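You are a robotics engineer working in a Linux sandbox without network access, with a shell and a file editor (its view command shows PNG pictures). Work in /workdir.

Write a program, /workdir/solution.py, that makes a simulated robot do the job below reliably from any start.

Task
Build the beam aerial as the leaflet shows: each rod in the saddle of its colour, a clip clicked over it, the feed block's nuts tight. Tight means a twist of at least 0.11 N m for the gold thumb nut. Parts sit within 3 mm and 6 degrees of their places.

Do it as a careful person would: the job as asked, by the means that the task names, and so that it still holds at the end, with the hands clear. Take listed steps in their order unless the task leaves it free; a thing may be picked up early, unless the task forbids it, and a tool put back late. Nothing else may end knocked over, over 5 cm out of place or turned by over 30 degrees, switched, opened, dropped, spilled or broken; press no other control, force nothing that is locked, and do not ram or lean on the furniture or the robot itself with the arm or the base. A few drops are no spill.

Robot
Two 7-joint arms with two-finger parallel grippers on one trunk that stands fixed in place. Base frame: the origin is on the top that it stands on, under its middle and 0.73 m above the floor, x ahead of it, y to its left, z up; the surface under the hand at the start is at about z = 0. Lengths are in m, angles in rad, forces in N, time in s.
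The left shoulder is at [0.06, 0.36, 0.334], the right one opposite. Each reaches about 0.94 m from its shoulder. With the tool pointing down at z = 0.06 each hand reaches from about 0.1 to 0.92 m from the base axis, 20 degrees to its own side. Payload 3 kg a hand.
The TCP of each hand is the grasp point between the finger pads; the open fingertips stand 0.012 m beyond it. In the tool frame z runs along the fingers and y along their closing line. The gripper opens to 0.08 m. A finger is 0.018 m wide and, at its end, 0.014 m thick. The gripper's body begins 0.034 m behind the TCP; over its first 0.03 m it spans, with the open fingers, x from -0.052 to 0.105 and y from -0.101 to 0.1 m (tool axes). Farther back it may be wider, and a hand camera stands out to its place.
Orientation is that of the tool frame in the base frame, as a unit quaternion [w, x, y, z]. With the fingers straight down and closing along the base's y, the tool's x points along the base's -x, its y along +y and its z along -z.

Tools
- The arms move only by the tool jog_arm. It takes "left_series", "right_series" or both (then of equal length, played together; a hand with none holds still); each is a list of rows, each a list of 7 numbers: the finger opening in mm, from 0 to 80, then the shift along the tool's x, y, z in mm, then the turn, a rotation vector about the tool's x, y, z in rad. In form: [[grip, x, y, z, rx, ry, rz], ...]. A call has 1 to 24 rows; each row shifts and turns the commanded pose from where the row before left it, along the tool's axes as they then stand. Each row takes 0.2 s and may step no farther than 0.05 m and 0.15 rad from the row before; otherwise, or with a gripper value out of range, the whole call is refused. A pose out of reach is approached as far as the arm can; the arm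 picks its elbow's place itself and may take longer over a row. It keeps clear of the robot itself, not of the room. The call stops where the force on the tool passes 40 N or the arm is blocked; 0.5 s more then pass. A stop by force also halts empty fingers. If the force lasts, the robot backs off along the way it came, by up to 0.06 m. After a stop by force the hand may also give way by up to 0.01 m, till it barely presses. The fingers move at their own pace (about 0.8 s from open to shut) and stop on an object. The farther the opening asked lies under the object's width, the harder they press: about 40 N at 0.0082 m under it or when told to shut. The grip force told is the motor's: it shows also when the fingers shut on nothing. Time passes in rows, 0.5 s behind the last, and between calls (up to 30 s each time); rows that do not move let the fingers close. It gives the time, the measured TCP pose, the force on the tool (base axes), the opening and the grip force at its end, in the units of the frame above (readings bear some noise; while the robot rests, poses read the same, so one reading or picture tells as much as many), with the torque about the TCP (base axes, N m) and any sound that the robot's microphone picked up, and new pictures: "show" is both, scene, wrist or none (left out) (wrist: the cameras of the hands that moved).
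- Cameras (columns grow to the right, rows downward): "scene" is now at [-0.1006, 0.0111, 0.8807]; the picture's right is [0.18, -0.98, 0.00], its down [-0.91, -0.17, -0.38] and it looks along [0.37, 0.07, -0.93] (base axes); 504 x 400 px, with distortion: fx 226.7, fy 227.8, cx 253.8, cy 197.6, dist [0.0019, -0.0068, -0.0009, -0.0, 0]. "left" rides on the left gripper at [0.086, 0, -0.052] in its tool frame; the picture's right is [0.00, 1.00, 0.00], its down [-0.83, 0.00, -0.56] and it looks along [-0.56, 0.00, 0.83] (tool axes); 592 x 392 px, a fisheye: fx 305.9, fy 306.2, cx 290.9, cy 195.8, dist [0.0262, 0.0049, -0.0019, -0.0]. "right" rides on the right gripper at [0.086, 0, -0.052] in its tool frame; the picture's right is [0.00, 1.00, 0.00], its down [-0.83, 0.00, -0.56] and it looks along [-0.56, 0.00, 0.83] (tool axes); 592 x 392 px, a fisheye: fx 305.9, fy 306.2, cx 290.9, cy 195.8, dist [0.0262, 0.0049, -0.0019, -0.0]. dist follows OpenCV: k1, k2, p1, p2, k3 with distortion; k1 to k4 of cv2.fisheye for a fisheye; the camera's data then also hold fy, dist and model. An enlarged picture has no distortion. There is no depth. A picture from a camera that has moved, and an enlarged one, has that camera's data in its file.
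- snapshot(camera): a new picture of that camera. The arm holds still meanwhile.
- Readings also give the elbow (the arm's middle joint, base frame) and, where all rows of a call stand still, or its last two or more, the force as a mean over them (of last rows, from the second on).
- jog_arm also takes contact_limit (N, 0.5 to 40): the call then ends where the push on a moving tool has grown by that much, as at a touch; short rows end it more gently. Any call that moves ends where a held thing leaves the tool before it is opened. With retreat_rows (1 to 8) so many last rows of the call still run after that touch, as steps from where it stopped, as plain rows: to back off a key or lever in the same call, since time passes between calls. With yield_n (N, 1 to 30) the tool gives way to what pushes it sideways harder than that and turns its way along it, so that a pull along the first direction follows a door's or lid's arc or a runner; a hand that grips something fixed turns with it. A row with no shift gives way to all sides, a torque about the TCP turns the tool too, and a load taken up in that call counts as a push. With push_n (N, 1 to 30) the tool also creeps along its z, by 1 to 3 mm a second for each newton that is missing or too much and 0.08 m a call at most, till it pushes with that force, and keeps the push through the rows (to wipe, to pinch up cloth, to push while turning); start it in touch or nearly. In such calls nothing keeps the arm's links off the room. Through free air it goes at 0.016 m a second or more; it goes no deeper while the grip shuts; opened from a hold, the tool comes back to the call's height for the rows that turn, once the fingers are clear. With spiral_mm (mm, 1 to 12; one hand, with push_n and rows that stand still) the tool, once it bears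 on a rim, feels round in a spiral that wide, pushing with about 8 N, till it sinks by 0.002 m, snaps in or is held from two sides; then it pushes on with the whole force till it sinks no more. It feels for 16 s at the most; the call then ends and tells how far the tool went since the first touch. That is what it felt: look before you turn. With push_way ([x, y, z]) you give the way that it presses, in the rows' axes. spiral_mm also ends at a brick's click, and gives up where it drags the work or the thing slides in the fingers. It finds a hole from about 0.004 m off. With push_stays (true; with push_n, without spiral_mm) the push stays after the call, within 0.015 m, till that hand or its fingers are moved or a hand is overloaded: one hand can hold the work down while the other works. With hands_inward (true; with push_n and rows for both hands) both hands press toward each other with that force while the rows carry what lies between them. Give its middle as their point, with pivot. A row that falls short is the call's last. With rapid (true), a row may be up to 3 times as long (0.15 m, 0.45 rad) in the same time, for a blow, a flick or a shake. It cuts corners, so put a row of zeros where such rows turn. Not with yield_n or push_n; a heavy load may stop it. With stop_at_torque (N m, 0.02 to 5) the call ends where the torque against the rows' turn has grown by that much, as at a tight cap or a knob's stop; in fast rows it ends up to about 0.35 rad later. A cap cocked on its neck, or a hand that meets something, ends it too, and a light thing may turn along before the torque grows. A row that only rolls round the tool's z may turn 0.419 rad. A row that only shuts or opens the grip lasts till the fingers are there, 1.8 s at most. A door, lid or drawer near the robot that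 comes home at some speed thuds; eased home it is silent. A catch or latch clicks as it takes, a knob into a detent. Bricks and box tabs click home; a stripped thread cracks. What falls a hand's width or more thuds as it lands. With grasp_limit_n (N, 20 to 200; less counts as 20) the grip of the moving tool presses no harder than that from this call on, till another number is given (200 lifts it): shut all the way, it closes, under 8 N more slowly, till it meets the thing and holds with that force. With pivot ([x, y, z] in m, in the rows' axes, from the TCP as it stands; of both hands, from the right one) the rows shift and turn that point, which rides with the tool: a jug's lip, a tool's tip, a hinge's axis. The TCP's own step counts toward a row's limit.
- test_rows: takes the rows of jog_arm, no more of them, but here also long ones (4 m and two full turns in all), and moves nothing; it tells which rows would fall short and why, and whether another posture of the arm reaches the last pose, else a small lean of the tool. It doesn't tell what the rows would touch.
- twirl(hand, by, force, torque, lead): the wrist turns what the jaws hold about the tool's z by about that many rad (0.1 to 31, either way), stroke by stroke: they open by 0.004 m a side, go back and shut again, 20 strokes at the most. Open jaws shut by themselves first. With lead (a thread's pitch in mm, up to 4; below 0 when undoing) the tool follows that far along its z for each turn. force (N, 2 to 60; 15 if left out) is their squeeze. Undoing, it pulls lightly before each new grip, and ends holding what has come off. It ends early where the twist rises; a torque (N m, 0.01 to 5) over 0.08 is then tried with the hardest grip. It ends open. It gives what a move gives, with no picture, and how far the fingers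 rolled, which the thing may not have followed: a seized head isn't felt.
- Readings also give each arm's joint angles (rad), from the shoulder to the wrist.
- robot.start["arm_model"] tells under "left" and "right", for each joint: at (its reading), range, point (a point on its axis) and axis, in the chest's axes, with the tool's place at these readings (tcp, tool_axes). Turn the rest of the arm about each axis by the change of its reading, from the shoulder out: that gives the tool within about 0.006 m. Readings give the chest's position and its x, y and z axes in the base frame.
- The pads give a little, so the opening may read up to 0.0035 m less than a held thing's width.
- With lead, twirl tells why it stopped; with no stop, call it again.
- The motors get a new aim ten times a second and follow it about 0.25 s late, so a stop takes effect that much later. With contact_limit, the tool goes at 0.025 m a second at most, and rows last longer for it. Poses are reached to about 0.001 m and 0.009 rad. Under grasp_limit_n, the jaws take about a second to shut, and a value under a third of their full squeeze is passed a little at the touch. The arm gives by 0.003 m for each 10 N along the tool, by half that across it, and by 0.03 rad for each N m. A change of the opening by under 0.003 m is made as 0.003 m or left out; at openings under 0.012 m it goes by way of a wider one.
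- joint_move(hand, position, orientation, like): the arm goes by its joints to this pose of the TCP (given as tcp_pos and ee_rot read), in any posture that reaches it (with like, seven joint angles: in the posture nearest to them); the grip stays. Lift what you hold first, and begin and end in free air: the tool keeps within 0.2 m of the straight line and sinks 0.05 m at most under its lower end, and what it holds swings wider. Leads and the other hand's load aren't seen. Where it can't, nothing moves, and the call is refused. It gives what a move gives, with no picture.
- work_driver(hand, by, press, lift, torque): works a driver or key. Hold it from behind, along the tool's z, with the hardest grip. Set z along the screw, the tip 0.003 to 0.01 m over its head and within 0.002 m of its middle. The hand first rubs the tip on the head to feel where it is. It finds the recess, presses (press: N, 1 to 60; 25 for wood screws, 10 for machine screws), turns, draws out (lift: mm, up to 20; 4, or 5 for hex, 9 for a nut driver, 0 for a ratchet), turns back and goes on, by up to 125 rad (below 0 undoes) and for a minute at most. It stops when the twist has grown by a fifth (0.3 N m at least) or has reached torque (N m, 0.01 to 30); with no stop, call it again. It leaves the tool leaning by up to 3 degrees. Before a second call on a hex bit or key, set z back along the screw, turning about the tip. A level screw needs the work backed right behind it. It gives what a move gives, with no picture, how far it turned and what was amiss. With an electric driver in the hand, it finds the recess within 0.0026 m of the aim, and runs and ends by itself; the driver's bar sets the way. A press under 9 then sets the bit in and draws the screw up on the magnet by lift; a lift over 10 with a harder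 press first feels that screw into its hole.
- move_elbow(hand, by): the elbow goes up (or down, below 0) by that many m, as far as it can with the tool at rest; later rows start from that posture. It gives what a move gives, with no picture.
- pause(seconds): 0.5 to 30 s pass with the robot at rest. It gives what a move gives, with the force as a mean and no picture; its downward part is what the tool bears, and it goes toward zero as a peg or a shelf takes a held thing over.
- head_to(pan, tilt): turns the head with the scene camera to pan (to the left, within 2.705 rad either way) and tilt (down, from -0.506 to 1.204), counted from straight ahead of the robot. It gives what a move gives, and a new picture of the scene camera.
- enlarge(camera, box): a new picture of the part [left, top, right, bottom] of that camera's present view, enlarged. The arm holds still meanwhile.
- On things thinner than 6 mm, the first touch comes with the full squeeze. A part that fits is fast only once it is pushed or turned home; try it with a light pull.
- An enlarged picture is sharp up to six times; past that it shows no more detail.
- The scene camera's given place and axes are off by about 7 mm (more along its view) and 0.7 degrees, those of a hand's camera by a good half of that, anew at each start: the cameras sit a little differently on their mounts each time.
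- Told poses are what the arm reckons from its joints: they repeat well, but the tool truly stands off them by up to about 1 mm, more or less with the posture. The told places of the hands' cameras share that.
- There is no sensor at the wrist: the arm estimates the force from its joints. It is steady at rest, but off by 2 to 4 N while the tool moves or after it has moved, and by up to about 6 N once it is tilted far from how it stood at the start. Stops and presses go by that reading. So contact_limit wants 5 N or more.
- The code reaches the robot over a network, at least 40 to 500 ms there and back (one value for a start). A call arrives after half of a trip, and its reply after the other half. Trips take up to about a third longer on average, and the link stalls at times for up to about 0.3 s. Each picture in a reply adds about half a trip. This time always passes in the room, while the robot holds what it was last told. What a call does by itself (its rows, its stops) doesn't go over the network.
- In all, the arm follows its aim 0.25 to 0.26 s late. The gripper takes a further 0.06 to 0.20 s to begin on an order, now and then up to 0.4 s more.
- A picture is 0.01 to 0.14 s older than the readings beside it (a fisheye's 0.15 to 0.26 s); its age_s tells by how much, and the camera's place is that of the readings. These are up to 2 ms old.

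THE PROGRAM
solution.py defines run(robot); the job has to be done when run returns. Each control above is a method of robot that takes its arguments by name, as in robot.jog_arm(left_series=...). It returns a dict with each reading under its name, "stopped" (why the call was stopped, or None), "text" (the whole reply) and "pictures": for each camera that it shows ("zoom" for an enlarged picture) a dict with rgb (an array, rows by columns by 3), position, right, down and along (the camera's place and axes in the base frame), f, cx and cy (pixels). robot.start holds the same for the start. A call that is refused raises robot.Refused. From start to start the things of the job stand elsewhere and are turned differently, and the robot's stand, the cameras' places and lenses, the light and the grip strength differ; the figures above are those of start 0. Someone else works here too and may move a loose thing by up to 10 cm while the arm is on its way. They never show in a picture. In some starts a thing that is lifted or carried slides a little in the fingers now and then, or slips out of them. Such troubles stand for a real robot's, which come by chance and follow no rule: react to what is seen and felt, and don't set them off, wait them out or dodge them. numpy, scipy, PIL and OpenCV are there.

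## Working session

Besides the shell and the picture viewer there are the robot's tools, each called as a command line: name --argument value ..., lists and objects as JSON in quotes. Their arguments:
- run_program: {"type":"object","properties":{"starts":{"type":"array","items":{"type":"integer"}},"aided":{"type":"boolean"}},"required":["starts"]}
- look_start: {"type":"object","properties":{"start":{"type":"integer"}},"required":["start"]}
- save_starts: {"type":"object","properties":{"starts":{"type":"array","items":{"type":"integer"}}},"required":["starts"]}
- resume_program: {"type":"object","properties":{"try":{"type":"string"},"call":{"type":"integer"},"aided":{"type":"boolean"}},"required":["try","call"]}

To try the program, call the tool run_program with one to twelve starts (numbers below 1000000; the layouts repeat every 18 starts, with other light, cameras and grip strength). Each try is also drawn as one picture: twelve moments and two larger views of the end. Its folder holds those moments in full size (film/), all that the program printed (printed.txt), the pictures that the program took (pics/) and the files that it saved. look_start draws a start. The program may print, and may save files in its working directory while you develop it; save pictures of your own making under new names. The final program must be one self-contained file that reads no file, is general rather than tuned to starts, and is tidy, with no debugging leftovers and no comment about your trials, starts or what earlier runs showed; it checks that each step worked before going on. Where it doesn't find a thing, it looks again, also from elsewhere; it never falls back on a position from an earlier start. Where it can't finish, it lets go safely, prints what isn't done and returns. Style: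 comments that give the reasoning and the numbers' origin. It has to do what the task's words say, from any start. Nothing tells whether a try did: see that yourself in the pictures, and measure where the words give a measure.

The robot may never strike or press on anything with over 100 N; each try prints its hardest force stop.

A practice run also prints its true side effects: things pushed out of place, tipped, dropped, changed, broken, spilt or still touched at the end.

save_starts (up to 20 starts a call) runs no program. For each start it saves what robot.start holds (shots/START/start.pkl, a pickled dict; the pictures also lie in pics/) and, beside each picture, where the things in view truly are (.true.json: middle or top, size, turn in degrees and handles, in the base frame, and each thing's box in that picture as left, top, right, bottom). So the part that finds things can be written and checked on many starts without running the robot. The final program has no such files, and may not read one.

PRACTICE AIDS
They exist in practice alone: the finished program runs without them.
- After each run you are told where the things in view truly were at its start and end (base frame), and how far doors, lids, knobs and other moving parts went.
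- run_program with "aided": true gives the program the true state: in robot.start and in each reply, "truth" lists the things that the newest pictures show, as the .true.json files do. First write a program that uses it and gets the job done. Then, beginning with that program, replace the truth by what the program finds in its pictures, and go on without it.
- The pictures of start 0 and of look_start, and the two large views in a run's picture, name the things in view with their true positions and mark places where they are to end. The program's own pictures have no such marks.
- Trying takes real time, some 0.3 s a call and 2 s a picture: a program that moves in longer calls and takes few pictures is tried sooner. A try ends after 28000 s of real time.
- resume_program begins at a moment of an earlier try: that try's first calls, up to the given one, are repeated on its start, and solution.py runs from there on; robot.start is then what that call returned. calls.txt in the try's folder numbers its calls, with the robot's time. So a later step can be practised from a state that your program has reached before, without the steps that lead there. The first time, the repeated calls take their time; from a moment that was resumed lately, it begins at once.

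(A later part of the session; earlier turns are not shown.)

```bash
cd /workdir; sed -n 1,560p solution.py
```

```text
"""Builds the beam aerial in the leaflet's order: feed block, nuts, rods, clips.

The boom, whose shape is known, calibrates all three cameras. The parts are found by their colours
and edges. One arm works at a time while the other is parked. Each part is measured from close by
before it is taken, and again in the fingers over its seat; it is lowered by touch and checked in a
last picture. Whatever goes wrong raises a Setback, and the step is planned anew from what is seen.
"""

import collections
import heapq
import itertools

import cv2
import numpy as np
from scipy import ndimage
from scipy.optimize import least_squares
from scipy.spatial import ConvexHull, cKDTree
from scipy.spatial.transform import Rotation

MM = 1e-3
DEG = np.pi / 180
HANDS = ("left", "right")
UP = np.array([0.0, 0.0, 1.0])


# ----------------------------------------------------------------------------------------
# Poses are 4 x 4 matrices in the base frame.
# ----------------------------------------------------------------------------------------

def pose(at=(0, 0, 0), turn=(0, 0, 0)):
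    """A pose from a place and a rotation vector or matrix."""
    T = np.eye(4)
    T[:3, :3] = turn if np.shape(turn) == (3, 3) else cv2.Rodrigues(np.array(turn, float))[0]
    T[:3, 3] = at
    return T


def shift(x=0.0, y=0.0, z=0.0):
    return pose((x, y, z))


def turn(x=0.0, y=0.0, z=0.0):
    return pose(turn=(x, y, z))


def downward(at, yaw):
    """The tool pointing down with its fingers closing along that bearing."""
    return pose(at, (0, 0, yaw - np.pi / 2)) @ turn(y=np.pi)


def about(point, spin):
    """The turn by a rotation vector about a point."""
    return pose(point, spin) @ pose(-point)


def bearing(v):
    return np.arctan2(v[1], v[0])


def inverse(T):
    return pose(-T[:3, :3].T @ T[:3, 3], T[:3, :3].T)


def carry(T, points):
    return np.asarray(points) @ T[:3, :3].T + T[:3, 3]


def rotvec(T):
    return Rotation.from_matrix(T[..., :3, :3]).as_rotvec()


def norm(v):
    return np.linalg.norm(v, axis=-1)


def unit(v):
    return v / np.maximum(norm(v), 1e-12)[..., None]


def apart(A, B):
    """The distance and the angle between two poses."""
    return norm(A[:3, 3] - B[:3, 3]), norm(rotvec(inverse(A) @ B))


def ramp(x, zero, one):
    return np.clip((x - zero) / (one - zero), 0, 1)


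# ----------------------------------------------------------------------------------------
# Shapes: unions of convex solids. Sizes are in mm, measured in enlarged pictures.
# ----------------------------------------------------------------------------------------

class Solid:
    """The convex hull of some corners (mm), grown by the radius of its rounded edges."""

    def __init__(self, corners, stuff, radius=0.0):
        self.corners = np.array(corners, float) * MM
        self.stuff, self.radius = stuff, radius * MM
        hull = ConvexHull(self.corners)
        self.planes = np.unique(hull.equations.round(7), axis=0)
        self.planes[:, 3] -= self.radius
        edges = []
        for face, neighbours in enumerate(hull.neighbors):
            for corner, other in enumerate(neighbours):
                n1, n2 = hull.equations[face, :3], hull.equations[other, :3]
                if other > face and n1 @ n2 < 0.9999:
                    a, b = self.corners[np.delete(hull.simplices[face], corner)]
                    count = max(1, round(norm(b - a) / (1.5 * MM)))
                    for t in (np.arange(count) + 0.5) / count:
                        edges.append([a + t * (b - a), unit(b - a), n1, n2])
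        # Points along the edges, each with the edge's direction and its two faces' normals.
        self.points, self.along, self.n1, self.n2 = np.array(edges).transpose(1, 0, 2)
        self.middle = self.corners.mean(0)
        self.reach = norm(self.corners - self.middle).max() + self.radius
        self.hull = self.corners + 0.9 * self.radius * np.sign(self.corners - self.middle)

    def hides(self, eye, points):
        """Which points this solid hides from the eye. Its skin, where its own edges lie,
        doesn't count."""
        offsets = self.planes[:, 3] + 0.1 * MM + 0.45 * self.radius
        at_eye, at_point = self.planes[:, :3] @ eye + offsets, points @ self.planes[:, :3].T + offsets
        with np.errstate(divide="ignore", invalid="ignore"):
            t = at_eye / (at_eye - at_point)
        enter = np.where((at_eye > 0) & (at_point <= 0), t, 0).max(1)
        leave = np.where((at_eye <= 0) & (at_point > 0), t, 1).min(1)
        return (enter < leave) & ~((at_eye > 0) & (at_point > 0)).any(1)

    def gap(self, points):
        """The points' distance from the solid: exact beside a face, a little less at a corner."""
        return (points @ self.planes[:, :3].T + self.planes[:, 3]).max(-1)


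def box(x, y, z, stuff, radius=0.0):
    """Each span is (from, to), or a width about zero."""
    spans = [sorted(s) if np.ndim(s) else (-s / 2, s / 2) for s in (x, y, z)]
    return Solid(list(itertools.product(*[(a + radius, b - radius) for a, b in spans])),
                 stuff, radius)


def lathe(rings, stuff, axis=2, at=(0, 0, 0), sides=20):
    """A round solid through rings of (place along the axis, diameter)."""
    angles = np.arange(sides) * 2 * np.pi / sides
    corners = [np.roll([d / 2 * np.cos(a), d / 2 * np.sin(a), h], axis - 2) + at
               for h, d in rings for a in angles]
    return Solid(corners, stuff)


def cylinder(span, diameter, stuff, **more):
    return lathe([(span[0], diameter), (span[1], diameter)], stuff, **more)


COLOURS = ("red", "orange", "yellow", "green", "blue", "purple")
ROD_LENGTH = dict(zip(COLOURS, (174, 153, 150, 147, 144, 140)))

# Each part has its origin in its middle and, once it is built in, x along the boom and z up.


def rod_shape(colour):
    end = ROD_LENGTH[colour] / 2
    solids = [box(14, 22, 14, colour, 1.0)]
    for s in (-1, 1):
        solids += [cylinder((s * 11, s * (end - 14)), 6, "pale", axis=1, sides=12),
                   cylinder((s * (end - 14), s * end), 7, colour, axis=1, sides=12)]
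    return solids


def block_shape():
    outline = [(sx * (29 + 4 * np.cos(a)), sy * (9 + 4 * np.sin(a)), z) for sx in (-1, 1)
               for sy in (-1, 1) for a in np.linspace(0, np.pi / 2, 5) for z in (-6, 6)]
    return [Solid(outline, "black", 1.0)] + [
        solid for s in (-1, 1) for solid in (
            cylinder((s * 14, s * 82), 6, "orange", axis=1, sides=12),
            cylinder((-7.05, 7.05), 5.6, "hole", at=(s * 22, 0, 0), sides=12))]


def nut_shape():
    return [cylinder((-3.5, 6.5), 17.5, "gold"), cylinder((-6.5, -3.5), 11, "gold"),
            cylinder((-6.55, 6.55), 5.4, "hole", sides=12)]


def clip_shape():
    leg = [(10.45, 6.1), (13.6, 6.1), (13.6, -10.3), (11.5, -10.3), (10.45, -9.3)]
    return [box(27.1, 15.9, (6.1, 10.35), "steel", 0.9)] + [
        Solid([(s * x, y, z) for x, z in leg for y in (-7.95, 7.95)], "steel") for s in (-1, 1)]


SHAPES = {colour: rod_shape(colour) for colour in COLOURS}
SHAPES.update(block=block_shape(), nut=nut_shape(), clip=clip_shape())

# The boom's origin is on the table under the yellow saddle; x runs towards purple.
SADDLE_X = dict(zip(COLOURS, (-227, -67, 0, 67, 134, 201)))
SEAT_X = -147
STUD_X = (SEAT_X - 22, SEAT_X + 22)
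STAND_X = (-195.3, 167.6)
DECK = 52  # height of the saddles' floors and of the feed block's seat
WALL = 58  # height of the saddles' walls and guide posts
STUD_TOP = 77.5


def saddle_shape(colour):
    x = SADDLE_X[colour]
    solids = [box((x - 16, x + 16), 29, (38, DECK), colour, 1.5)]
    for s in (-1, 1):
        solids += [box((x + s * 8.7, x + s * 10), 28.2, (DECK, WALL), colour),
                   box((x - 7.4, x + 7.4), (s * 12.7, s * 14.1), (DECK, WALL), colour)]
        solids += [box((x + s * 10, x + s * 15), (t * 10, t * 13.1), (DECK, WALL), colour)
                   for t in (-1, 1)]
    return solids


def boom_shape():
    solids = [box((-253, 228), 20.3, (30.2, 49.9), "pale", 0.8),
              box((-256.5, -253), 21.6, (29.2, 50.8), "black", 0.8),
              box((228, 231.7), 21.6, (29.2, 50.8), "black", 0.8),
              box((SEAT_X - 35, SEAT_X + 35), 30, (38, DECK), "black", 1.5),
              cylinder((15, 24), 6, "gold", axis=1, at=(SEAT_X, 0, 45), sides=12)]
    solids += [lathe([(DECK, 4.8), (STUD_TOP - 3, 4.8), (STUD_TOP, 1.4)], "gold", at=(x, 0, 0),
                     sides=12) for x in STUD_X]
    for x, s in itertools.product(STAND_X, (-1, 1)):
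        solids += [box((x - 10, x + 10), (s * 10, s * 16), (0, 47), "black", 1.0),
                   box((x - 7.5, x + 7.5), (s * 16, s * 32), (0, 4), "black", 1.0)]
    return solids + [solid for colour in COLOURS for solid in saddle_shape(colour)]


SHAPES["boom"] = boom_shape()

# The leaflet's origin is the middle of its foot, with y towards the wall. The sheet leans back
# by 30 degrees on a prop that ends 193 mm behind.
SHAPES["leaflet"] = [Solid([(x, y + t, z) for x in (-210, 210) for y, z in ((0, 2), (150, 263))
                            for t in (0, 1.5)], "paper")]
LEAFLET_ROOM = Solid([(x, y, z) for x in (-210, 210)
                      for y, z in ((-2, 0), (150, 265), (193, 265), (193, 0))], "pale")


def skin(solids):
    """Points on a shape's surface, about 4 mm apart, its corners among them."""
    solids = [solid for solid in solids if solid.stuff != "hole"]
    points = [solid.hull for solid in solids]
    for solid in solids:
        for a, b, c in solid.hull[ConvexHull(solid.hull).simplices]:
            count = int(max(norm(b - a), norm(c - a)) / (2 * MM)) + 2
            s, t = np.array(np.nonzero(np.tri(count)[::-1]))[..., None] / (count - 1)
            points.append(a + s * (b - a) + t * (c - a))
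    points = np.vstack(points)
    return points[np.unique(np.floor(points / (4 * MM)), axis=0, return_index=True)[1]]


SKINS = {kind: skin(solids) for kind, solids in SHAPES.items()}
CORNERS = {kind: np.vstack([solid.hull for solid in solids]) for kind, solids in SHAPES.items()}


def resting(kind, T):
    """T, raised or lowered till the part touches the bench."""
    return shift(z=-carry(T, CORNERS[kind])[:, 2].min()) @ T


def aloft(T):
    """Whether a part lies on the aerial. On the bench, none has its middle over 14 mm up."""
    return T[2, 3] > 0.016


def lengthwise(middle, axis):
    """The pose of a rod or the block that lies along the axis and isn't rolled about it."""
    y = unit(axis)
    x = unit(np.cross(y, UP))
    return pose(middle, np.column_stack([x, y, np.cross(x, y)]))


class Seat:
    """The place of one part in the aerial: its middle at x and z (mm) on the boom."""

    def __init__(self, name, kind, x, z, needs=None):
        self.name, self.kind, self.needs = name, kind, needs
        self.pose = shift(x * MM, 0, z * MM)


def leaflet_steps():
    """The seats in the leaflet's order: feed block, nuts, rods, clips."""
    block = Seat("feed block", "block", SEAT_X, 59)
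    nuts = [Seat(f"thumb nut {k + 1}", "nut", x, 72.5, block) for k, x in enumerate(STUD_X)]
    rods = [Seat(f"{colour} rod", colour, SADDLE_X[colour], 61) for colour in COLOURS]
    clips = [Seat(f"clip on the {rod.name}", "clip", SADDLE_X[rod.kind], 62.3, rod) for rod in rods]
    return [block, *nuts, *rods, *clips]


SEATS = leaflet_steps()


# ----------------------------------------------------------------------------------------
# Pictures, and fitting a shape's edges to them.
# ----------------------------------------------------------------------------------------

class View:
    """A picture with its camera; fix is the pose of the true camera in the told one."""

    def __init__(self, picture, fix=None):
        self.picture = picture
        axes = np.column_stack([picture[k] for k in ("right", "down", "along")])
        self.told = pose(picture["position"], Rotation.from_matrix(axes).as_matrix())
        self.camera = self.told if fix is None else self.told @ fix
        self.f = np.array([picture["f"], picture.get("fy", picture["f"])])
        self.centre = np.array([picture["cx"], picture["cy"]])
        self.rgb = np.asarray(picture["rgb"])
        self.size = np.array(self.rgb.shape[1::-1])
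        self.smooth = None

    @property
    def eye(self):
        return self.camera[:3, 3]

    def project(self, points):
        local = (points - self.eye) @ self.camera[:3, :3]
        model, k = self.picture.get("model"), self.picture.get("dist")
        if model == "fisheye":
            r = np.maximum(norm(local[..., :2]), 1e-9)
            a = np.minimum(np.arctan2(r, local[..., 2]), 1.5)
            flat = local[..., :2] * (a * np.polyval([*k[::-1], 1], a * a) / r)[..., None]
        else:
            flat = local[..., :2] / np.maximum(local[..., 2:], 1e-4)
            if model:  # The tangential terms move a point by under a pixel and are left out.
                r2 = np.minimum((flat ** 2).sum(-1, keepdims=True), 3)
                flat = flat * np.polyval([k[4], k[1], k[0], 1], r2)
        return flat * self.f + self.centre

    def shows(self, pixels, margin=2):
        return ((pixels >= margin) & (pixels <= self.size - 1 - margin)).all(-1)

    def scale(self, point):
        """Pixels to the metre at that point."""
        across = unit(np.cross(point - self.eye, self.camera[:3, 1]))
        return norm(self.project(point + MM * across) - self.project(point)) / MM

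    def profile(self, pixels):
        """Colours at the pixels, as lightness and two colour differences of like weight."""
        if self.smooth is None:
            mix = np.array([[0.3, 0.5, 0.2], [1.0, -1.0, 0.0], [-0.4, -0.4, 0.8]], np.float32)
            self.smooth = cv2.GaussianBlur(np.log(self.rgb.astype(np.float32) + 25) @ mix.T,
                                           (0, 0), 0.8)
        return cv2.remap(self.smooth, pixels.astype(np.float32), None, cv2.INTER_LINEAR,
                         borderMode=cv2.BORDER_REPLICATE)


def hidden(eye, points, things):
    """Which points the things, pairs of (solids, pose), hide from the eye."""
    out = np.zeros(len(points), bool)
    rays = unit(points - eye)
    for solids, T in things:
        middles = carry(T, [solid.middle for solid in solids]) - eye
        off_ray = (middles ** 2).sum(1)[:, None] - (middles @ rays.T) ** 2
        near = off_ray < np.array([solid.reach for solid in solids])[:, None] ** 2
        for k in np.nonzero(near.any(1))[0]:
            own = (np.vstack([eye, points[near[k]]]) - T[:3, 3]) @ T[:3, :3]
            out[near[k]] |= solids[k].hides(own[0], own[1:])
    return out


def edges_from(eye, solids, T, blockers=()):
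    """Points on the shape's edges that are in sight from the eye, the edges' directions, the way
    out across them (all in the shape's frame), and which are on an outline, not a crease."""
    own_eye, found = carry(inverse(T), eye), []
    for solid in solids:
        sight = unit(own_eye - solid.points)
        front1, front2 = (sight * solid.n1).sum(1) > 0, (sight * solid.n2).sum(1) > 0
        outline = front1 != front2
        keep = outline | (front1 & front2 & ((solid.n1 * solid.n2).sum(1) < 0.8))
        keep &= np.abs((solid.along * sight).sum(1)) < 0.95
        found.append(np.column_stack([solid.points, solid.along, sight, solid.n1 + solid.n2, outline,
                                      np.full(len(keep), solid.radius)])[keep])
    points, along, sight, out, outline, radius = np.hsplit(np.vstack(found), [3, 6, 9, 12, 13])
    side = unit(np.cross(along, sight))
    side *= np.sign((side * out).sum(1, keepdims=True))
    points = points + radius * np.where(outline, side, unit(out))
    keep = ~hidden(eye, carry(T, points), [(solids, T), *blockers])
    return points[keep], along[keep], side[keep], outline[keep, 0] > 0


def edges_seen(view, solids, T, blockers=()):
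    """The points on edges that the view shows, the edges' normals in the picture, and which are
    on an outline."""
    found = edges_from(view.eye, solids, T, blockers)
    shown = view.shows(view.project(carry(T, found[0])), 4)
    points, along, side, outline = (column[shown] for column in found)
    pixels = view.project(carry(T, points))
    tangent = unit(view.project(carry(T, points + 0.2 * MM * along)) - pixels)
    normals = tangent[:, ::-1] * [1, -1]
    outward = view.project(carry(T, points + 0.2 * MM * side)) - pixels
    normals *= np.where((normals * outward).sum(1) < 0, -1, 1)[:, None]
    return points, normals, outline

EDGE = 0.07  # Grain changes the log colour by about 0.02, a true edge by 0.1 or more.


def nudged(T, axes, step):
    """T after a shift and a turn about its own origin, both along the given axes."""
    return pose(T[:3, 3] + axes @ step[:3], turn(*(axes @ step[3:]))[:3, :3] @ T[:3, :3])


class Edges:
    """Where a picture has edges near those of a shape. Offsets are in pixels along the normals."""

    def __init__(self, view, solids, T, axes, spread, blockers, most=600):
        self.view = view
        found = edges_seen(view, solids, T, blockers)
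        chosen = np.random.default_rng(0).permutation(len(found[0]))[:most]
        self.points, self.normals, self.outline = (a[chosen] for a in found)
        self.weights = np.where(self.outline, 1.0, 0.6)
        if len(self.points) < 12:
            return
        self.pixels = view.project(carry(T, self.points))
        self.slopes = np.column_stack([self.offsets(nudged(T, axes, 1e-3 * step)) * 1e3
                                       for step in np.diag(spread)])
        self.fine = max(0.9, 0.15 * MM * view.scale(carry(T, self.points.mean(0))))
        self.reach = int(min(110, np.abs(self.slopes).sum(1).max() + 4 * self.fine))
        steps = np.arange(-self.reach - 2, self.reach + 3)
        line = self.pixels[:, None] + steps[:, None] * self.normals[:, None]
        aside = 1.3 * self.normals[:, None, ::-1] * [1, -1]
        left, middle, right = (view.profile(line + k * aside) for k in (-1, 0, 1))
        colours = (left + middle + right) / 3
        # An edge that crosses the line at a slant changes the colour sideways too: take that off.
        change = norm(colours[:, 2:] - colours[:, :-2]) - 0.6 * norm(right - left)[:, 1:-1]
        before, here, after = change[:, :-2], change[:, 1:-1], change[:, 2:]
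        peak = (here >= before) & (here > after) & (here > 0)
        self.strength = np.where(peak, here ** 2 / (here ** 2 + EDGE ** 2), 0).astype(np.float32)
        self.sharp = np.where(peak, here, 0)
        self.places = steps[2:-2] + np.where(
            peak, 0.5 * (after - before) / np.maximum(2 * here - before - after, 1e-6), 0)

    def offsets(self, T):
        return ((self.view.project(carry(T, self.points)) - self.pixels) * self.normals).sum(1)

    def search(self):
        """The step, in units of the spread, that puts most edges on edges: a cloud of guesses
        is narrowed round the best, while the edges are blurred less and less."""
        rng = np.random.default_rng(0)
        free = norm(self.slopes.T) > 0
        typical = np.sqrt((self.slopes ** 2).sum(1).mean())
        guesses = rng.uniform(-1, 1, (4000, 6)) * free
        rows = np.arange(len(self.points))
        for size in (0.1, 0.06, 0.035, 0.02, 0.01):
            width = max(self.fine, size * typical)
            spill = np.exp(-0.5 * (np.arange(-int(3 * width), int(3 * width) + 1) / width) ** 2)
            table = np.minimum(cv2.filter2D(self.strength, -1, spill[None],
                                            borderType=cv2.BORDER_CONSTANT), 1)
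            columns = np.clip(np.rint(guesses @ self.slopes.T) + self.reach, 0, 2 * self.reach)
            scores = table[rows, columns.astype(int)] @ self.weights / self.weights.sum()
            best = guesses[np.argsort(0.01 * (guesses ** 2).sum(1) - scores)[:60]]
            guesses = np.vstack([best, np.repeat(best, 25, 0)
                                 + rng.normal(0, 1.5 * size, (1500, 6)) * free]).clip(-1.1, 1.1)
        return best[0]

    def match(self, offsets, width):
        """For each point the picture's edge that is strongest and nearest, and its worth."""
        near = np.exp(-0.5 * ((self.places - offsets[:, None]) / width) ** 2)
        rows, columns = np.arange(len(near)), (np.sqrt(self.sharp) * near).argmax(1)
        return self.places[rows, columns], self.strength[rows, columns] * near[rows, columns]


def fit(view, solids, T, spread, axes=np.eye(3), blockers=()):
    """Moves a shape from T onto its edges in the picture, by up to spread (three shifts and
    three turns along the axes). Gives the pose and the share of its outline that was found."""
    spread = np.array(spread, float)
    edges = Edges(view, solids, T, axes, spread, blockers)
    if len(edges.points) < 12:
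        return T, 0.0
    start, step = T, edges.search()
    # The search was linear in the step, so take the edges anew where it ended.
    edges = Edges(view, solids, nudged(start, axes, step * spread), axes, spread, blockers)
    if len(edges.points) < 12:
        return T, 0.0
    for width in edges.fine * np.array([3, 2.5, 2, 2, 1.5, 1.5, 1.5]):
        offsets = edges.offsets(nudged(start, axes, step * spread))
        places, worth = edges.match(offsets, width)
        # Points on one edge err together, so all of them count as about 20 measurements.
        weighted = edges.slopes.T * worth * edges.weights * 20 / len(worth) / edges.fine ** 2
        step = step + np.linalg.solve(weighted @ edges.slopes + 4 * np.eye(6),
                                      weighted @ (places - offsets) - 4 * step)
    T = nudged(start, axes, step * spread)
    worth = edges.match(edges.offsets(T), 2 * edges.fine)[1]
    return T, float(worth[edges.outline].mean()) if edges.outline.any() else 0.0


def refit(view, kind, T, blockers):
    """Fits a part that should be at T, but may be off by 7 mm and 14 degrees every way. So wide a
    search gains up to 0.1 by chance, so it has to beat a narrow one clearly."""
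    spread = np.array([MM, MM, MM, 2 * DEG, 2 * DEG, 2 * DEG * (kind != "nut")])
    narrow, wide = (fit(view, SHAPES[kind], T, size * spread, blockers=blockers) for size in (1.5, 7))
    return wide if wide[1] > narrow[1] + 0.15 else narrow


def calibrate(views, poses, blockers, boom=None):
    """The true camera's pose in the told one, and the boom's pose if that isn't given, from one
    camera's views of the boom and the boom's pose as fitted in each of them alone."""
    tiny = np.full(6, 1e-4)
    seen = [Edges(v, SHAPES["boom"], T, np.eye(3), tiny, b)
            for v, T, b in zip(views, poses, blockers)]
    matches = [e.match(np.zeros(len(e.points)), 2 * e.fine) for e in seen]
    # How far off things may be: the camera on its mount (a hand's camera about half as much as
    # the head's), the boom (it stands level on the bench), and the arm in each view.
    if boom is None:
        sigma = [[4 * MM] * 3, [0.35 * DEG] * 3, [10 * MM, 10 * MM, 0.4 * MM], [0.02 * DEG] * 2, [3 * DEG]]
        boom = pose(poses[0][:3, 3] * [1, 1, 0], (0, 0, bearing(poses[0][:3, 0])))
    else:
        sigma = [[5 * MM, 5 * MM, 9 * MM], [0.5 * DEG] * 3, [0.2 * MM] * 3, [0.02 * DEG] * 3]
    sigma = np.concatenate(sigma + [[0.25 * MM] * 3, [0.03 * DEG] * 3] * len(views))

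    def unpack(x):
        x = (x * sigma).reshape(-1, 6)
        return pose(x[0, :3], x[0, 3:]), nudged(boom, np.eye(3), x[1]), x[2:]

    def misfit(x):
        fix, placed, slack = unpack(x)
        out = [x]
        for e, (places, worth), off in zip(seen, matches, slack):
            T = e.view.camera @ inverse(e.view.told @ fix @ pose(off[:3], off[3:])) @ placed
            out.append((e.offsets(T) - places) / e.fine * np.sqrt(worth * 60 / len(worth)))
        return np.concatenate(out)

    return unpack(least_squares(misfit, np.zeros(len(sigma))).x)[:2]


# ----------------------------------------------------------------------------------------
# Finding shapes by their colours.
# ----------------------------------------------------------------------------------------

TABLE_RGB = np.array([140.0, 105.0, 75.0])  # the bench top in plain light


def table_colour(rgb):
    """The bench's colour in this picture: the densest cluster of colours near its brown."""
    logs = np.log(rgb[::6, ::6].reshape(-1, 3) + 5.0)
    mix = np.array([[1, -1, 0], [0, -1, 1], [0.05, 0.1, 0.05]])  # lightness counts little
    middle = np.log(TABLE_RGB + 5)
    for width in (0.12, 0.09, 0.06, 0.05, 0.04):
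        weights = np.exp(-0.5 * (norm((logs - middle) @ mix.T) / width) ** 2) + 1e-12
        middle = weights @ logs / weights.sum()
    return np.exp(middle) - 5


def stuffs(view, table):
    """For each stuff a map, 0 to 1, of where the picture shows it. Scaling the bench to its
    plain colour takes out the camera's cast and exposure; the bench then has a hue of 28
    degrees and a saturation of 0.46, or down to 0.25 in the sun."""
    scaled = cv2.GaussianBlur(view.rgb.astype(np.float32), (0, 0), 0.6) * (TABLE_RGB / table)
    hue, saturation, value = cv2.split(cv2.cvtColor(scaled.astype(np.float32), cv2.COLOR_RGB2HSV))
    value /= TABLE_RGB[0]
    # Where the camera is dazzled in all three colours, the scaling has only added a false tint.
    saturation *= ramp(view.rgb.min(2).astype(np.float32), 248, 230)

    def tint(middle, width, least):
        off = np.abs((hue - middle + 180) % 360 - 180)
        return (ramp(off, width + 4, width - 4) * ramp(saturation, least - 0.07, least + 0.07)
                * ramp(value, 0.12, 0.25))

    maps = {"red": tint(356, 16, 0.45), "orange": tint(27, 13, 0.66), "yellow": tint(52, 12, 0.45),
            "green": tint(115, 40, 0.3), "blue": tint(213, 20, 0.4), "purple": tint(282, 28, 0.33),
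            "pale": ramp(saturation, 0.29, 0.17) * ramp(value, 0.45, 0.7),
            "black": ramp(saturation, 0.38, 0.26) * ramp(value, 0.85, 0.6),
            # The leaflet is 1.7 to 2.2 times as light as the bench, and up to 0.25 saturated.
            "paper": ramp(saturation, 0.38, 0.3) * ramp(value, 1.1, 1.4)}
    # Steel takes on the light's colour, but keeps under half the saturation of the 0.1 m round it.
```

```bash
cd /workdir; sed -n 560,1080p solution.py
```

```text
    # Steel takes on the light's colour, but keeps under half the saturation of the 0.1 m round it.
    zoom = 150 * view.eye[2] / view.f[0]
    coarse = cv2.resize((255 * saturation).astype(np.uint8), None, fx=zoom, fy=zoom,
                        interpolation=cv2.INTER_AREA)
    around = cv2.resize(cv2.medianBlur(coarse, 15), view.size).clip(72, 120) / 255
    maps["steel"] = ramp(saturation / around, 0.75, 0.5) * ramp(value, 0.4, 0.65)
    maps["gold"] = np.maximum(maps["yellow"], tint(33, 12, 0.68))
    maps["table"] = tint(28, 14, 0.2) * ramp(saturation, 0.68, 0.58)
    return maps


def covered(view, things, grown, capsules=((), (), ())):
    """A map of the pixels that the things and capsules cover, each grown by that many metres."""
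    pieces = []
    for solids, T in things:
        for solid in solids:
            # Small solids by their corners; long ones are bent by the lens, so piece by piece.
            points = carry(T, solid.corners if solid.reach < 0.04 else solid.points[::5])
            along = points @ np.linalg.svd(points - points.mean(0), full_matrices=False)[2][0]
            pieces += [(points[(along >= start) & (along < start + 0.08)], grown + solid.radius)
                       for start in np.arange(along.min(), along.max(), 0.07)]
    ball = unit(np.array([p for p in itertools.product((-1, -0.4, 0.4, 1), repeat=3)]))
    for first, second, radius in zip(*capsules):
        centres = np.linspace(first, second, int(norm(second - first) / 0.06) + 2)
        pieces += [(np.vstack([a + radius * ball, b + radius * ball]), grown)
                   for a, b in zip(centres, centres[1:])]
    mask = np.zeros(view.rgb.shape[:2], np.uint8)
    for points, rim in pieces:
        points = points[unit(points - view.eye) @ view.camera[:3, 2] > 0.2]
        if len(points) > 2:
            hull = cv2.convexHull(view.project(points).clip(-4000, 5000).astype(np.int32))
            width = 2 * rim * view.f[0] / norm(points - view.eye).mean()
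            cv2.fillConvexPoly(mask, hull, 1)
            cv2.polylines(mask, [hull], True, 1, 1 + min(100, int(width)))
    return mask


def level_grid(centre, half, cell):
    steps = np.arange(-half, half + 1) * cell
    return np.stack(np.meshgrid(centre[0] + steps, centre[1] + steps, centre[2:]), -1)[:, :, 0]


def peaks(grid, share, least):
    """The places of a map's peaks, the highest first. Broad flat tops are left out: they are
    bigger things, such as the robot, the leaflet or the floor."""
    found = (share > least) & (share >= cv2.dilate(share, np.ones((11, 11), np.uint8)))
    found &= cv2.blur(share, (33, 33)) < 0.6 * share
    return grid[found][np.argsort(-share[found])]


def tops(hulls):
    """The corners of the level top faces of some solids."""
    return [corners[corners[:, 2] > corners[:, 2].max() - 1.1 * MM] for corners in hulls]


class Patch:
    """A level square through a shape, on which it is tried in several poses and shifts."""

    def __init__(self, solids, poses, centre, slack, cell):
        self.poses, self.cell = [pose(centre) @ T for T in poses], cell
        self.centre = np.mean([T[:3, 3] for T in self.poses], 0)
        self.level = self.centre[2]
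        # Seen at a slant, the shape covers up to half as much again.
        self.half = int(1.5 * max(norm(solid.middle) + solid.reach for solid in solids) / cell) + 6
        self.spare = int(slack / cell)
        self.grid = level_grid(self.centre, self.half + self.spare, cell)
        steps = range(-self.spare, self.spare + 1, 1 + self.spare // 9)
        self.moves = np.array(list(itertools.product(steps, repeat=2)))

    def index(self, points):
        return ((points - self.centre)[:, :2] / self.cell + self.half).clip(0, 2 * self.half)

    @staticmethod
    def stride(points):
        return 1 + len(points) // 160

    def cells(self, indices):
        """For each shift, where some of these cells (column, row) lie in the flattened grid."""
        rows = np.array([1, len(self.grid)])
        return (indices[::self.stride(indices)] @ rows)[None] + ((self.moves + self.spare) @ rows)[:, None]

    def best(self, scores):
        table = np.array([scores(T) for T in self.poses])
        k, move = np.unravel_index(table.argmax(), table.shape)
        return float(table.max()), shift(*self.moves[move] * self.cell) @ self.poses[k]


class Survey:
    """A view's colour maps, less what known things hide, seen from above on level planes."""

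    def __init__(self, view, table):
        self.view, self.table, self.blockers = view, table, []
        self.maps = {name: share.astype(np.float32) for name, share in stuffs(view, table).items()}
        self.maps["seen"] = np.ones(view.rgb.shape[:2], np.float32)

    def hide(self, things, grown, *capsules):
        self.blockers += things
        mask = covered(self.view, things, grown, *capsules) > 0
        for share in self.maps.values():
            share[mask] = 0

    def at(self, name, points):
        pixels = self.view.project(points).astype(np.float32)
        return cv2.remap(self.maps[name], pixels, None, cv2.INTER_LINEAR)

    def slants(self, grid):
        """For a grid on a level plane, the picture's edges as complex numbers: up to 1 in size,
        at twice the angle of the edge's normal, so that dark to light counts as light to dark."""
        colours = self.view.profile(self.view.project(grid))
        down, right = np.gradient(colours, axis=(0, 1))
        change = 2 * (right + 1j * down)
        seen = cv2.erode(self.at("seen", grid), np.ones((3, 3), np.uint8))
        return seen * (change ** 2).sum(2) / ((np.abs(change) ** 2).sum(2) + EDGE ** 2)

    def plane(self, height, cell):
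        eye = self.view.eye
        return level_grid([*eye[:2], height], int(min(0.9, 1.6 * (eye[2] - height)) / cell), cell)

    def blobs(self, name, height, size):
        """Places on the plane at that height round which a fair share of a patch of that size
        shows the stuff."""
        grid = self.plane(height, size / 8)
        return peaks(grid, cv2.GaussianBlur(self.at(name, grid), (0, 0), 3), 0.15)

    def knots(self, height):
        """Places where edges of many directions meet, as at a part but not at a shadow's rim."""
        grid = self.plane(height, 1.5 * MM)
        slants = self.slants(grid)
        total, real, imaginary = (cv2.GaussianBlur(part.astype(np.float32), (0, 0), 5)
                                  for part in (np.abs(slants), slants.real, slants.imag))
        return peaks(grid, total - np.hypot(real, imaginary), 0.12)

    def onto(self, level, points):
        """Where the eye sees the points on the plane at that height."""
        rays = points - self.view.eye
        return self.view.eye + rays * ((level - self.view.eye[2]) / rays[:, 2:])

    def match(self, solids, poses, centre, slack, cell=MM):
        """Tries each pose, given about the centre, shifted level by up to slack. Gives the best
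        with its score: 1 where each stuff fills its outline and ends there."""
        patch, rim = Patch(solids, poses, centre, slack, cell), np.ones((9, 9), np.uint8)
        names = sorted({solid.stuff for solid in solids} & set(self.maps))
        maps = {name: self.at(name, patch.grid).ravel() for name in [*names, "seen"]}

        def share(name, mask):
            cells = patch.cells(np.argwhere(mask)[:, ::-1])
            seen = maps["seen"][cells].sum(1)
            return maps[name][cells].sum(1) / (seen + 1), seen / max(1, cells.shape[1])

        def filled(hulls):
            mask = np.zeros((2 * patch.half + 1,) * 2, np.uint8)
            for corners in hulls:
                outline = (8 * patch.index(self.onto(patch.level, corners))).astype(np.int32)
                cv2.fillConvexPoly(mask, cv2.convexHull(outline), 1, shift=3)
            return mask

        def scores(T):
            score = 0
            for name in names:
                hulls = [carry(T, solid.hull) for solid in solids if solid.stuff == name]
                whole = filled(hulls)
                # Steel mirrors the bench in its sides, so only its top faces are sure to be pale.
                mask = filled(tops(hulls)) if name == "steel" else whole
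                (inside, seen), (outside, _) = share(name, mask), share(name, cv2.dilate(whole, rim) - whole)
                # What is mostly hidden can't vouch for much.
                score += (inside - outside) * ramp(seen, 0.1, 0.6) / len(names)
            return score

        return patch.best(scores)

    def trace(self, solids, poses, centre, slack):
        """As match, but scored by the edges alone. These last where the sun bleaches a colour
        or a face lies in deep shade."""
        patch = Patch(solids, poses, centre, slack, MM)
        slants, shown = self.slants(patch.grid).ravel(), self.at("seen", patch.grid).ravel()

        def scores(T):
            points, along = edges_from(self.view.eye, solids, T)[:2]
            here, ahead = (self.onto(patch.level, carry(T, points + k * MM * along)) for k in (0, 1))
            normals = np.exp(-2j * bearing((ahead - here).T))[::patch.stride(points)]
            cells = patch.cells(np.rint(patch.index(here)).astype(int))
            seen = shown[cells].mean(1)
            return -(slants[cells] * normals).real.mean(1) / (seen + 0.01) * ramp(seen, 0.1, 0.6)

        return patch.best(scores)

    def shares(self, solids, T, names):
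        """For each of the stuffs, the share of the solids' picture that shows it."""
        inside = covered(self.view, [(solids, T)], 0) > 0
        return [self.maps[name][inside].sum() / (self.maps["seen"][inside].sum() + 1) for name in names]

    def on_bench(self, solids, T):
        """Whether it is mostly the bench that shows from 3 to 12 mm round the solids."""
        inner, outer = (covered(self.view, [(solids, T)], width * MM) for width in (3, 12))
        return self.maps["table"][outer > inner].sum() > 0.5 * self.maps["seen"][outer > inner].sum()


def coloured_spots(glimpses, colour, things, grid):
    """The middles of the lumps in a spatial grid that show a colour from two or more sides, other
    than on the known things. Where a view shows the bench, there is nothing in the air."""
    alike = [([solid for solid in solids if solid.stuff == colour], T) for solids, T in things]
    points = grid.reshape(-1, grid.shape[2], 3)
    votes, sights, empty = 0, 0, False
    for view, table in glimpses:
        survey = Survey(view, table)
        blur = 2 * MM * view.f[0] / view.eye[2]  # The cameras agree to about 2 mm.
        strange = survey.maps[colour] * (1 - covered(view, alike, 2 * MM))
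        survey.maps[colour] = cv2.GaussianBlur(strange, (0, 0), blur)
        own = survey.at(colour, points)
        votes += own > 0.2
        sights += (own > 0.2)[..., None] * unit(points - view.eye)
        empty |= (own < 0.05) & (survey.at("table", points) > 0.5)
    # Lines of sight that are 14 degrees apart fix a place well enough.
    filled = (norm(sights) < np.cos(7 * DEG) * votes) & ~empty
    labels, count = ndimage.label(filled.reshape(grid.shape[:3]), np.ones((3, 3, 3)))
    weights = 3.0 ** votes.reshape(labels.shape)
    return [np.average(grid[labels == k], 0, weights[labels == k]) for k in range(1, min(count, 40) + 1)]


def find_boom(survey):
    """The boom's pose and a score, from the row of its six coloured saddles."""
    spots = np.array([[x * MM, 0, 0.05] for x in SADDLE_X.values()])
    best = 0.0, None
    for colour in ("green", "blue", "purple", "red"):
        for blob in survey.blobs(colour, 0.05, 0.03)[:6]:
            poses = np.array([pose(blob * [1, 1, 0], (0, 0, yaw)) @ shift(-SADDLE_X[colour] * MM)
                              for yaw in np.arange(0, 360, 1.5) * DEG])
            patch = np.array(list(itertools.product((-8, 0, 8), (-8, 0, 8), (0,)))) * MM
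            score = np.mean([survey.at(name, np.einsum("nij,pj->npi", poses[:, :3, :3], spot + patch)
                                       + poses[:, None, :3, 3]).mean(1)
                             for name, spot in zip(COLOURS, spots)], 0)
            if score.max() > best[0]:
                best = score.max(), poses[score.argmax()]
    return best


# ----------------------------------------------------------------------------------------
# The arm's joints, to choose postures and to foresee where the links go.
# ----------------------------------------------------------------------------------------

def between(A, B, step, turn_step):
    """Evenly spaced poses on the straight way from A (left out) to B."""
    distance, angle = apart(A, B)
    count = max(1, int(np.ceil(max(distance / step, angle / turn_step) - 1e-6)))
    spin = rotvec(inverse(A) @ B)
    return [pose(A[:3, 3] + t * (B - A)[:3, 3], (A @ turn(*(t * spin)))[:3, :3])
            for t in np.arange(1, count + 1) / count]


def crossing(axis):
    """The matrix that takes the cross product with the axis."""
    return np.array([[0, -axis[2], axis[1]], [axis[2], 0, -axis[0]], [-axis[1], axis[0], 0]])


def spun(axis, angles):
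    K, angles = crossing(axis), np.asarray(angles)[..., None, None]
    return np.eye(3) + np.sin(angles) * K + (1 - np.cos(angles)) * (K @ K)


def applied(R, v):
    return (R @ v[..., None])[..., 0]


def angle_about(axis, u, v):
    """The turn about the axis that takes u nearest to v."""
    return np.arctan2((u @ crossing(axis).T * v).sum(-1), (u * v).sum(-1) - (u @ axis) * (v @ axis))


def two_turns(a, b, u, v, branch):
    """The turns about a and b, the one about b made first, that take u to v; NaN for none."""
    c = a @ b
    s, t = (v @ a - c * (u @ b)) / (1 - c * c), (u @ b - c * (v @ a)) / (1 - c * c)
    rest = ((u * u).sum(-1) - s * s - t * t - 2 * s * t * c) / (1 - c * c)
    out = branch * np.sqrt(np.where(rest >= 0, rest, np.nan))
    halfway = s[..., None] * a + t[..., None] * b + out[..., None] * (crossing(a) @ b)
    return angle_about(a, halfway, v), angle_about(b, u, halfway)


class Chain:
    """Three axes meet in the shoulder and two in the wrist, so for each angle of the last
    joint the others follow in closed form."""

    def __init__(self, model, chest):
        self.at = np.array(model["at"])
        self.low, self.high = np.array(model["range"]).T
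        self.high[3] -= 0.03  # joint_move doesn't fold the elbow quite to its stop.
        self.points = carry(chest, model["point"])
        self.axes = unit(np.array(model["axis"])) @ chest[:3, :3].T
        axes = Rotation.from_matrix(np.array(model["tool_axes"]).T).as_matrix()
        self.tool = chest @ pose(model["tcp"], axes)
        self.shoulder = self.points[0]

    def forward(self, joints):
        """The tool's pose, and a point on each joint's axis with the axis; also for stacks."""
        R, p, points, axes = np.eye(3), np.zeros(joints.shape[:-1] + (3,)), [], []
        for k in range(7):
            points.append(R @ self.points[k] + p)
            R = R @ spun(self.axes[k], joints[..., k] - self.at[k])
            axes.append(R @ self.axes[k])
            p = points[k] - R @ self.points[k]
        tool = np.zeros(joints.shape[:-1] + (4, 4))
        tool[..., :3, :3], tool[..., :3, 3], tool[..., 3, 3] = R, p, 1
        return tool @ self.tool, np.stack(points, -2), np.stack(axes, -2)

    def postures(self, T, lasts):
        """All postures that reach T with one of these angles of the last joint."""
        a, (shoulder, elbow, wrist, flange) = self.axes, self.points[[0, 3, 5, 6]]
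        last, branch = np.tile(lasts - self.at[6], 2), np.repeat((-1, 1), len(lasts))
        whole = T @ inverse(self.tool)
        R = whole[:3, :3] @ spun(a[6], -last)
        arm = carry(whole, flange) + R @ (wrist - flange) - shoulder
        # The elbow sets the length from shoulder to wrist, the wrist turns the hand against that
        # line, and the shoulder turns it all into place.
        u, v = wrist - elbow, shoulder - elbow
        along = (u @ a[3]) * (v @ a[3])
        cos = ((u @ u + v @ v - (arm * arm).sum(1)) / 2 - along) / (
            norm(crossing(a[3]) @ u) * norm(crossing(a[3]) @ v))
        bend = angle_about(a[3], u, v) - np.arccos(np.where(np.abs(cos) <= 1, cos, np.nan))
        fifth, sixth = two_turns(a[4], a[5], applied(R.transpose(0, 2, 1), -arm),
                                 spun(a[3], -bend) @ v - u, branch)
        R = R @ spun(a[5], -sixth) @ spun(a[4], -fifth) @ spun(a[3], -bend)
        found = []
        for branch in (-1, 1):
            first, second = two_turns(a[0], a[1], a[2], R @ a[2], branch)
            third = angle_about(a[2], a[3], spun(a[1], -second) @ spun(a[0], -first) @ R @ a[3])
            found.append(np.column_stack([first, second, third, bend, fifth, sixth, last]))
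        found = (np.vstack(found) + self.at - self.low) % (2 * np.pi) + self.low
        return found[self.spare(found) > 0]

    def follow(self, joints, T):
        """The joints that reach T with the least motion, as rows of jog_arm do, or None."""
        for _ in range(8):
            tool, points, axes = self.forward(joints)
            error = np.r_[(T - tool)[:3, 3], cv2.Rodrigues(T[:3, :3] @ tool[:3, :3].T)[0][:, 0]]
            if norm(error) < 2e-3:
                return joints
            J = np.vstack([np.cross(axes, tool[:3, 3] - points).T, axes.T])
            step = J.T @ np.linalg.solve(J @ J.T + 1e-5 * np.eye(6), error)
            joints = joints + step * min(1, 0.5 / np.abs(step).max())
        return None

    def links(self, joints):
        """The links as capsules (one end, the other, radius): upper arm, shoulder, elbow,
        forearm, wrist, last link, hand. Sizes are read off pictures of the arm."""
        tool, points, axes = self.forward(joints)
        p, a = np.moveaxis(points, -2, 0), np.moveaxis(axes, -2, 0)
        forearm = a[4] * ((p[3] - p[5]) * a[4]).sum(-1, keepdims=True)
        tcp, back = tool[..., :3, 3], -tool[..., :3, 2]
        ends = [(p[0], p[2]), (p[0] - 0.065 * a[1], p[0] + 0.065 * a[1]),
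                (p[3] - 0.06 * a[3], p[3] + 0.06 * a[3]), (p[5] + 0.85 * forearm, p[5]),
                (p[5] - 0.065 * a[5], p[5] + 0.065 * a[5]), (tcp + 0.15 * back, tcp + 0.22 * back),
                (tcp + 0.07 * back, tcp + 0.1 * back)]
        first, second = (np.stack(end, -2) for end in zip(*ends))
        return first, second, np.array([0.065, 0.065, 0.065, 0.065, 0.055, 0.05, 0.11])

    def strain(self, joints):
        """How awkward postures are: the elbow swung out from above the line from shoulder to
        wrist, the upper arm and the forearm twisted, a joint near its stop, little agility."""
        points = self.forward(joints)[1]
        line = unit(points[..., 5, :] - self.shoulder)
        elbow, up = (unit(np.cross(line, v)) for v in (points[..., 3, :] - self.shoulder, UP))
        swing = np.arccos(np.clip((elbow * up).sum(-1), -1, 1))
        flipped = ramp(np.abs(joints[..., 2]), 1.5, 1.9)  # the arm reaches back over its shoulder
        return (1.2 * swing ** 2 + 0.04 * joints[..., 2] ** 2 + 0.2 * joints[..., 4] ** 2
                + ramp(self.spare(joints), 0.3, 0) ** 2 + ramp(self.agility(joints), 0.2, 0.08) ** 2
                + 5 * flipped)

    def agility(self, joints):
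        """The tool's least motion for a unit of the joints', with 0.3 m counted as a rad. Under
        0.1 the arm follows its rows poorly and misreads the force."""
        tool, points, axes = self.forward(joints)
        moves = np.concatenate([np.cross(axes, tool[..., None, :3, 3] - points) / 0.3, axes], -1)
        return np.linalg.svd(moves, compute_uv=False)[..., -1]

    def spare(self, joints):
        """The angle left to the nearest stop."""
        return np.minimum(joints - self.low, self.high - joints).min(-1)


# ----------------------------------------------------------------------------------------
# What the hands and arms have to keep clear of.
# ----------------------------------------------------------------------------------------

# One half of the hand as boxes in the tool frame: spans in x, |y| and z, in mm, measured with
# the other hand's camera. The first three are a finger, and move out by half the opening.
HAND_BOXES = np.array([
    [(-9.5, 9.5), (0, 14), (-5, 12)], [(-10, 10), (2, 20), (-14, -5)],
    [(-11, 11), (6, 26), (-34, -14)],
    [(-20, 20), (0, 103), (-80, -34)], [(-30, 30), (0, 105), (-125, -80)],  # body, with its cable
    [(-52, -20), (0, 15), (-78, -44)],  # the box on its back
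    [(75, 109), (0, 13), (-80, -48)], [(20, 80), (0, 8), (-98, -67)],  # camera and bracket
    [(-45, 45), (0, 90), (-150, -108)]]) * MM  # last link
FINGER_TRAVEL = np.array([[[0], [0.5 * (k < 3)], [0]] for k in range(len(HAND_BOXES))])
HALF_HAND = [box(*spans, "black") for spans in HAND_BOXES[:4] / MM]  # what its own camera sees
TRAVEL_HEIGHT = 0.115  # the aerial is 79 mm tall, the tape measure 67 mm


def hand_outline():
    """Points on the boxes' edges, at most 18 mm apart, and the way each moves with the jaws."""
    points = []
    for (spans, travel), side in itertools.product(zip(HAND_BOXES, FINGER_TRAVEL), (-1, 1)):
        for axis in range(3):
            ticks = list(spans)
            ticks[axis] = np.linspace(*spans[axis], int(np.ptp(spans[axis]) / (18 * MM)) + 2)
            points += [(x, side * y, z, 0, side * travel[1, 0], 0)
                       for x, y, z in itertools.product(*ticks)]
    return np.hsplit(np.unique(points, axis=0), 2)


HAND_POINTS, HAND_TRAVEL = hand_outline()


def hand_points(opening):
    return HAND_POINTS + opening * HAND_TRAVEL


def wary(points):
    """The robot keeps what stands out from the hand, the camera and the box on its back, 6 mm
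    farther off its own body than the rest."""
    return points + np.sign(points) * (np.abs(points) > 0.05) * [6 * MM, 0, 0]


def hand_gap(T, opening, points):
    """How far the nearest of the points is from the hand at T."""
    if not len(points):
        return 1.0
    local = (points - T[:3, 3]) @ T[:3, :3]
    local[:, 1] = np.abs(local[:, 1])
    boxes = HAND_BOXES + opening * FINGER_TRAVEL
    out = np.maximum(np.abs(local[:, None] - boxes.mean(2)) - np.ptp(boxes, axis=2) / 2, 0)
    return np.sqrt(np.einsum("pbi,pbi->pb", out, out).min())


def raised(T, points):
    """T, lifted till these points of the tool frame are all at travel height."""
    return shift(z=max(0.0, TRAVEL_HEIGHT - carry(T, points)[:, 2].min())) @ T


def capsule_gap(points, first, second, radius):
    along = second - first
    offsets = points[..., None, :] - first
    share = np.clip(np.einsum("...ci,ci->...c", offsets, along) / (along ** 2).sum(1), 0, 1)
    offsets = offsets - share[..., None] * along
    return (np.sqrt(np.einsum("...i,...i->...", offsets, offsets)) - radius).min(-1)


def trunk(chains):
    """The robot's fixed parts as capsules: the head's post with its foot, plate and mast, and
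    under each shoulder the column with its base."""
    capsules = [((0, 0, 0), (0, 0, 0.03), 0.055), ((-0.08, 0, 0.07), (0.04, 0, 0.07), 0.028),
                ((0, 0, 0.08), (-0.16, 0, 0.85), 0.022)]
    for chain in chains:
        foot = chain.shoulder * [1, 1, 0]
        capsules += [(foot, chain.shoulder, 0.075),
                     (foot + [-0.06, 0, 0], foot + [-0.08, 0, 0.02], 0.1)]
    return [np.array(column, float) for column in zip(*capsules)]


class Part:
    def __init__(self, kind, T):
        self.kind, self.pose = kind, T
        self.seat = None
        self.held = False
        self.tries = 0  # at getting it out of the growing aerial's way
        self.halts = []  # where it has been set down


class Room:
    def __init__(self, chains):
        self.chains = chains
        self.trunk = trunk(chains.values())
        self.boom = self.leaflet = None
        self.parts = []
        self.clutter = np.zeros((0, 3))  # points on things that don't belong to the job

    def loose(self, kind=None):
        return [part for part in self.parts
                if not (part.seat or part.held) and kind in (None, part.kind)]

    def built(self, seat):
        return next((part for part in self.parts if part.seat is seat), None)

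    def things(self, *without):
        """Shapes and poses of all that is known to stand on the bench."""
        known = [(part.kind, part.pose) for part in self.parts
                 if part not in without and not part.held]
        return known + [("boom", self.boom), ("leaflet", self.leaflet)]

    def solids(self, without=None):
        return [(SHAPES[kind], T) for kind, T in self.things(without)]

    def cloud(self, *without, seats=()):
        """Their surfaces as points, with these seats filled."""
        things = self.things(*without)
        things += [(seat.kind, self.boom @ seat.pose) for seat in seats if not self.built(seat)]
        return cKDTree(np.vstack([self.clutter] + [carry(T, SKINS[kind]) for kind, T in things]))

    def leeway(self, point):
        """How far a point on the bench is from the boom's axis, the robot's body and the wall."""
        x, y, _ = carry(inverse(self.boom), point)
        return min(np.hypot(x - np.clip(x, -0.256, 0.232), y), capsule_gap(point, *self.trunk),
                   self.wall_gap(point))

    def wall_gap(self, points):
        """The wall runs along the boom, right behind the leaflet's prop."""
        behind = self.boom[:3, 1] @ (self.leaflet - self.boom)[:3, 3] + 0.193
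        return behind - (points - self.boom[:3, 3]) @ self.boom[:3, 1]

    def gap(self, points, *arms):
        """The room that points have before they come too near something big. The robot itself
        stops about 25 mm short of its own body; 8 mm cover the error of the leaflet's pose. At its
        foot the fingertips may come nearer, since they feel their way down there."""
        capsules = [np.concatenate(column) for column in zip(self.trunk, *arms)]
        gap = np.minimum(capsule_gap(points, *capsules) - 0.025, self.wall_gap(points) - 0.02)
        leaflet = LEAFLET_ROOM.gap(carry(inverse(self.leaflet), points))
        return np.minimum(gap, leaflet - 0.008 * (points[..., 2] > 0.025))


# ----------------------------------------------------------------------------------------
# One arm: its readings, moves and camera.
# ----------------------------------------------------------------------------------------
```

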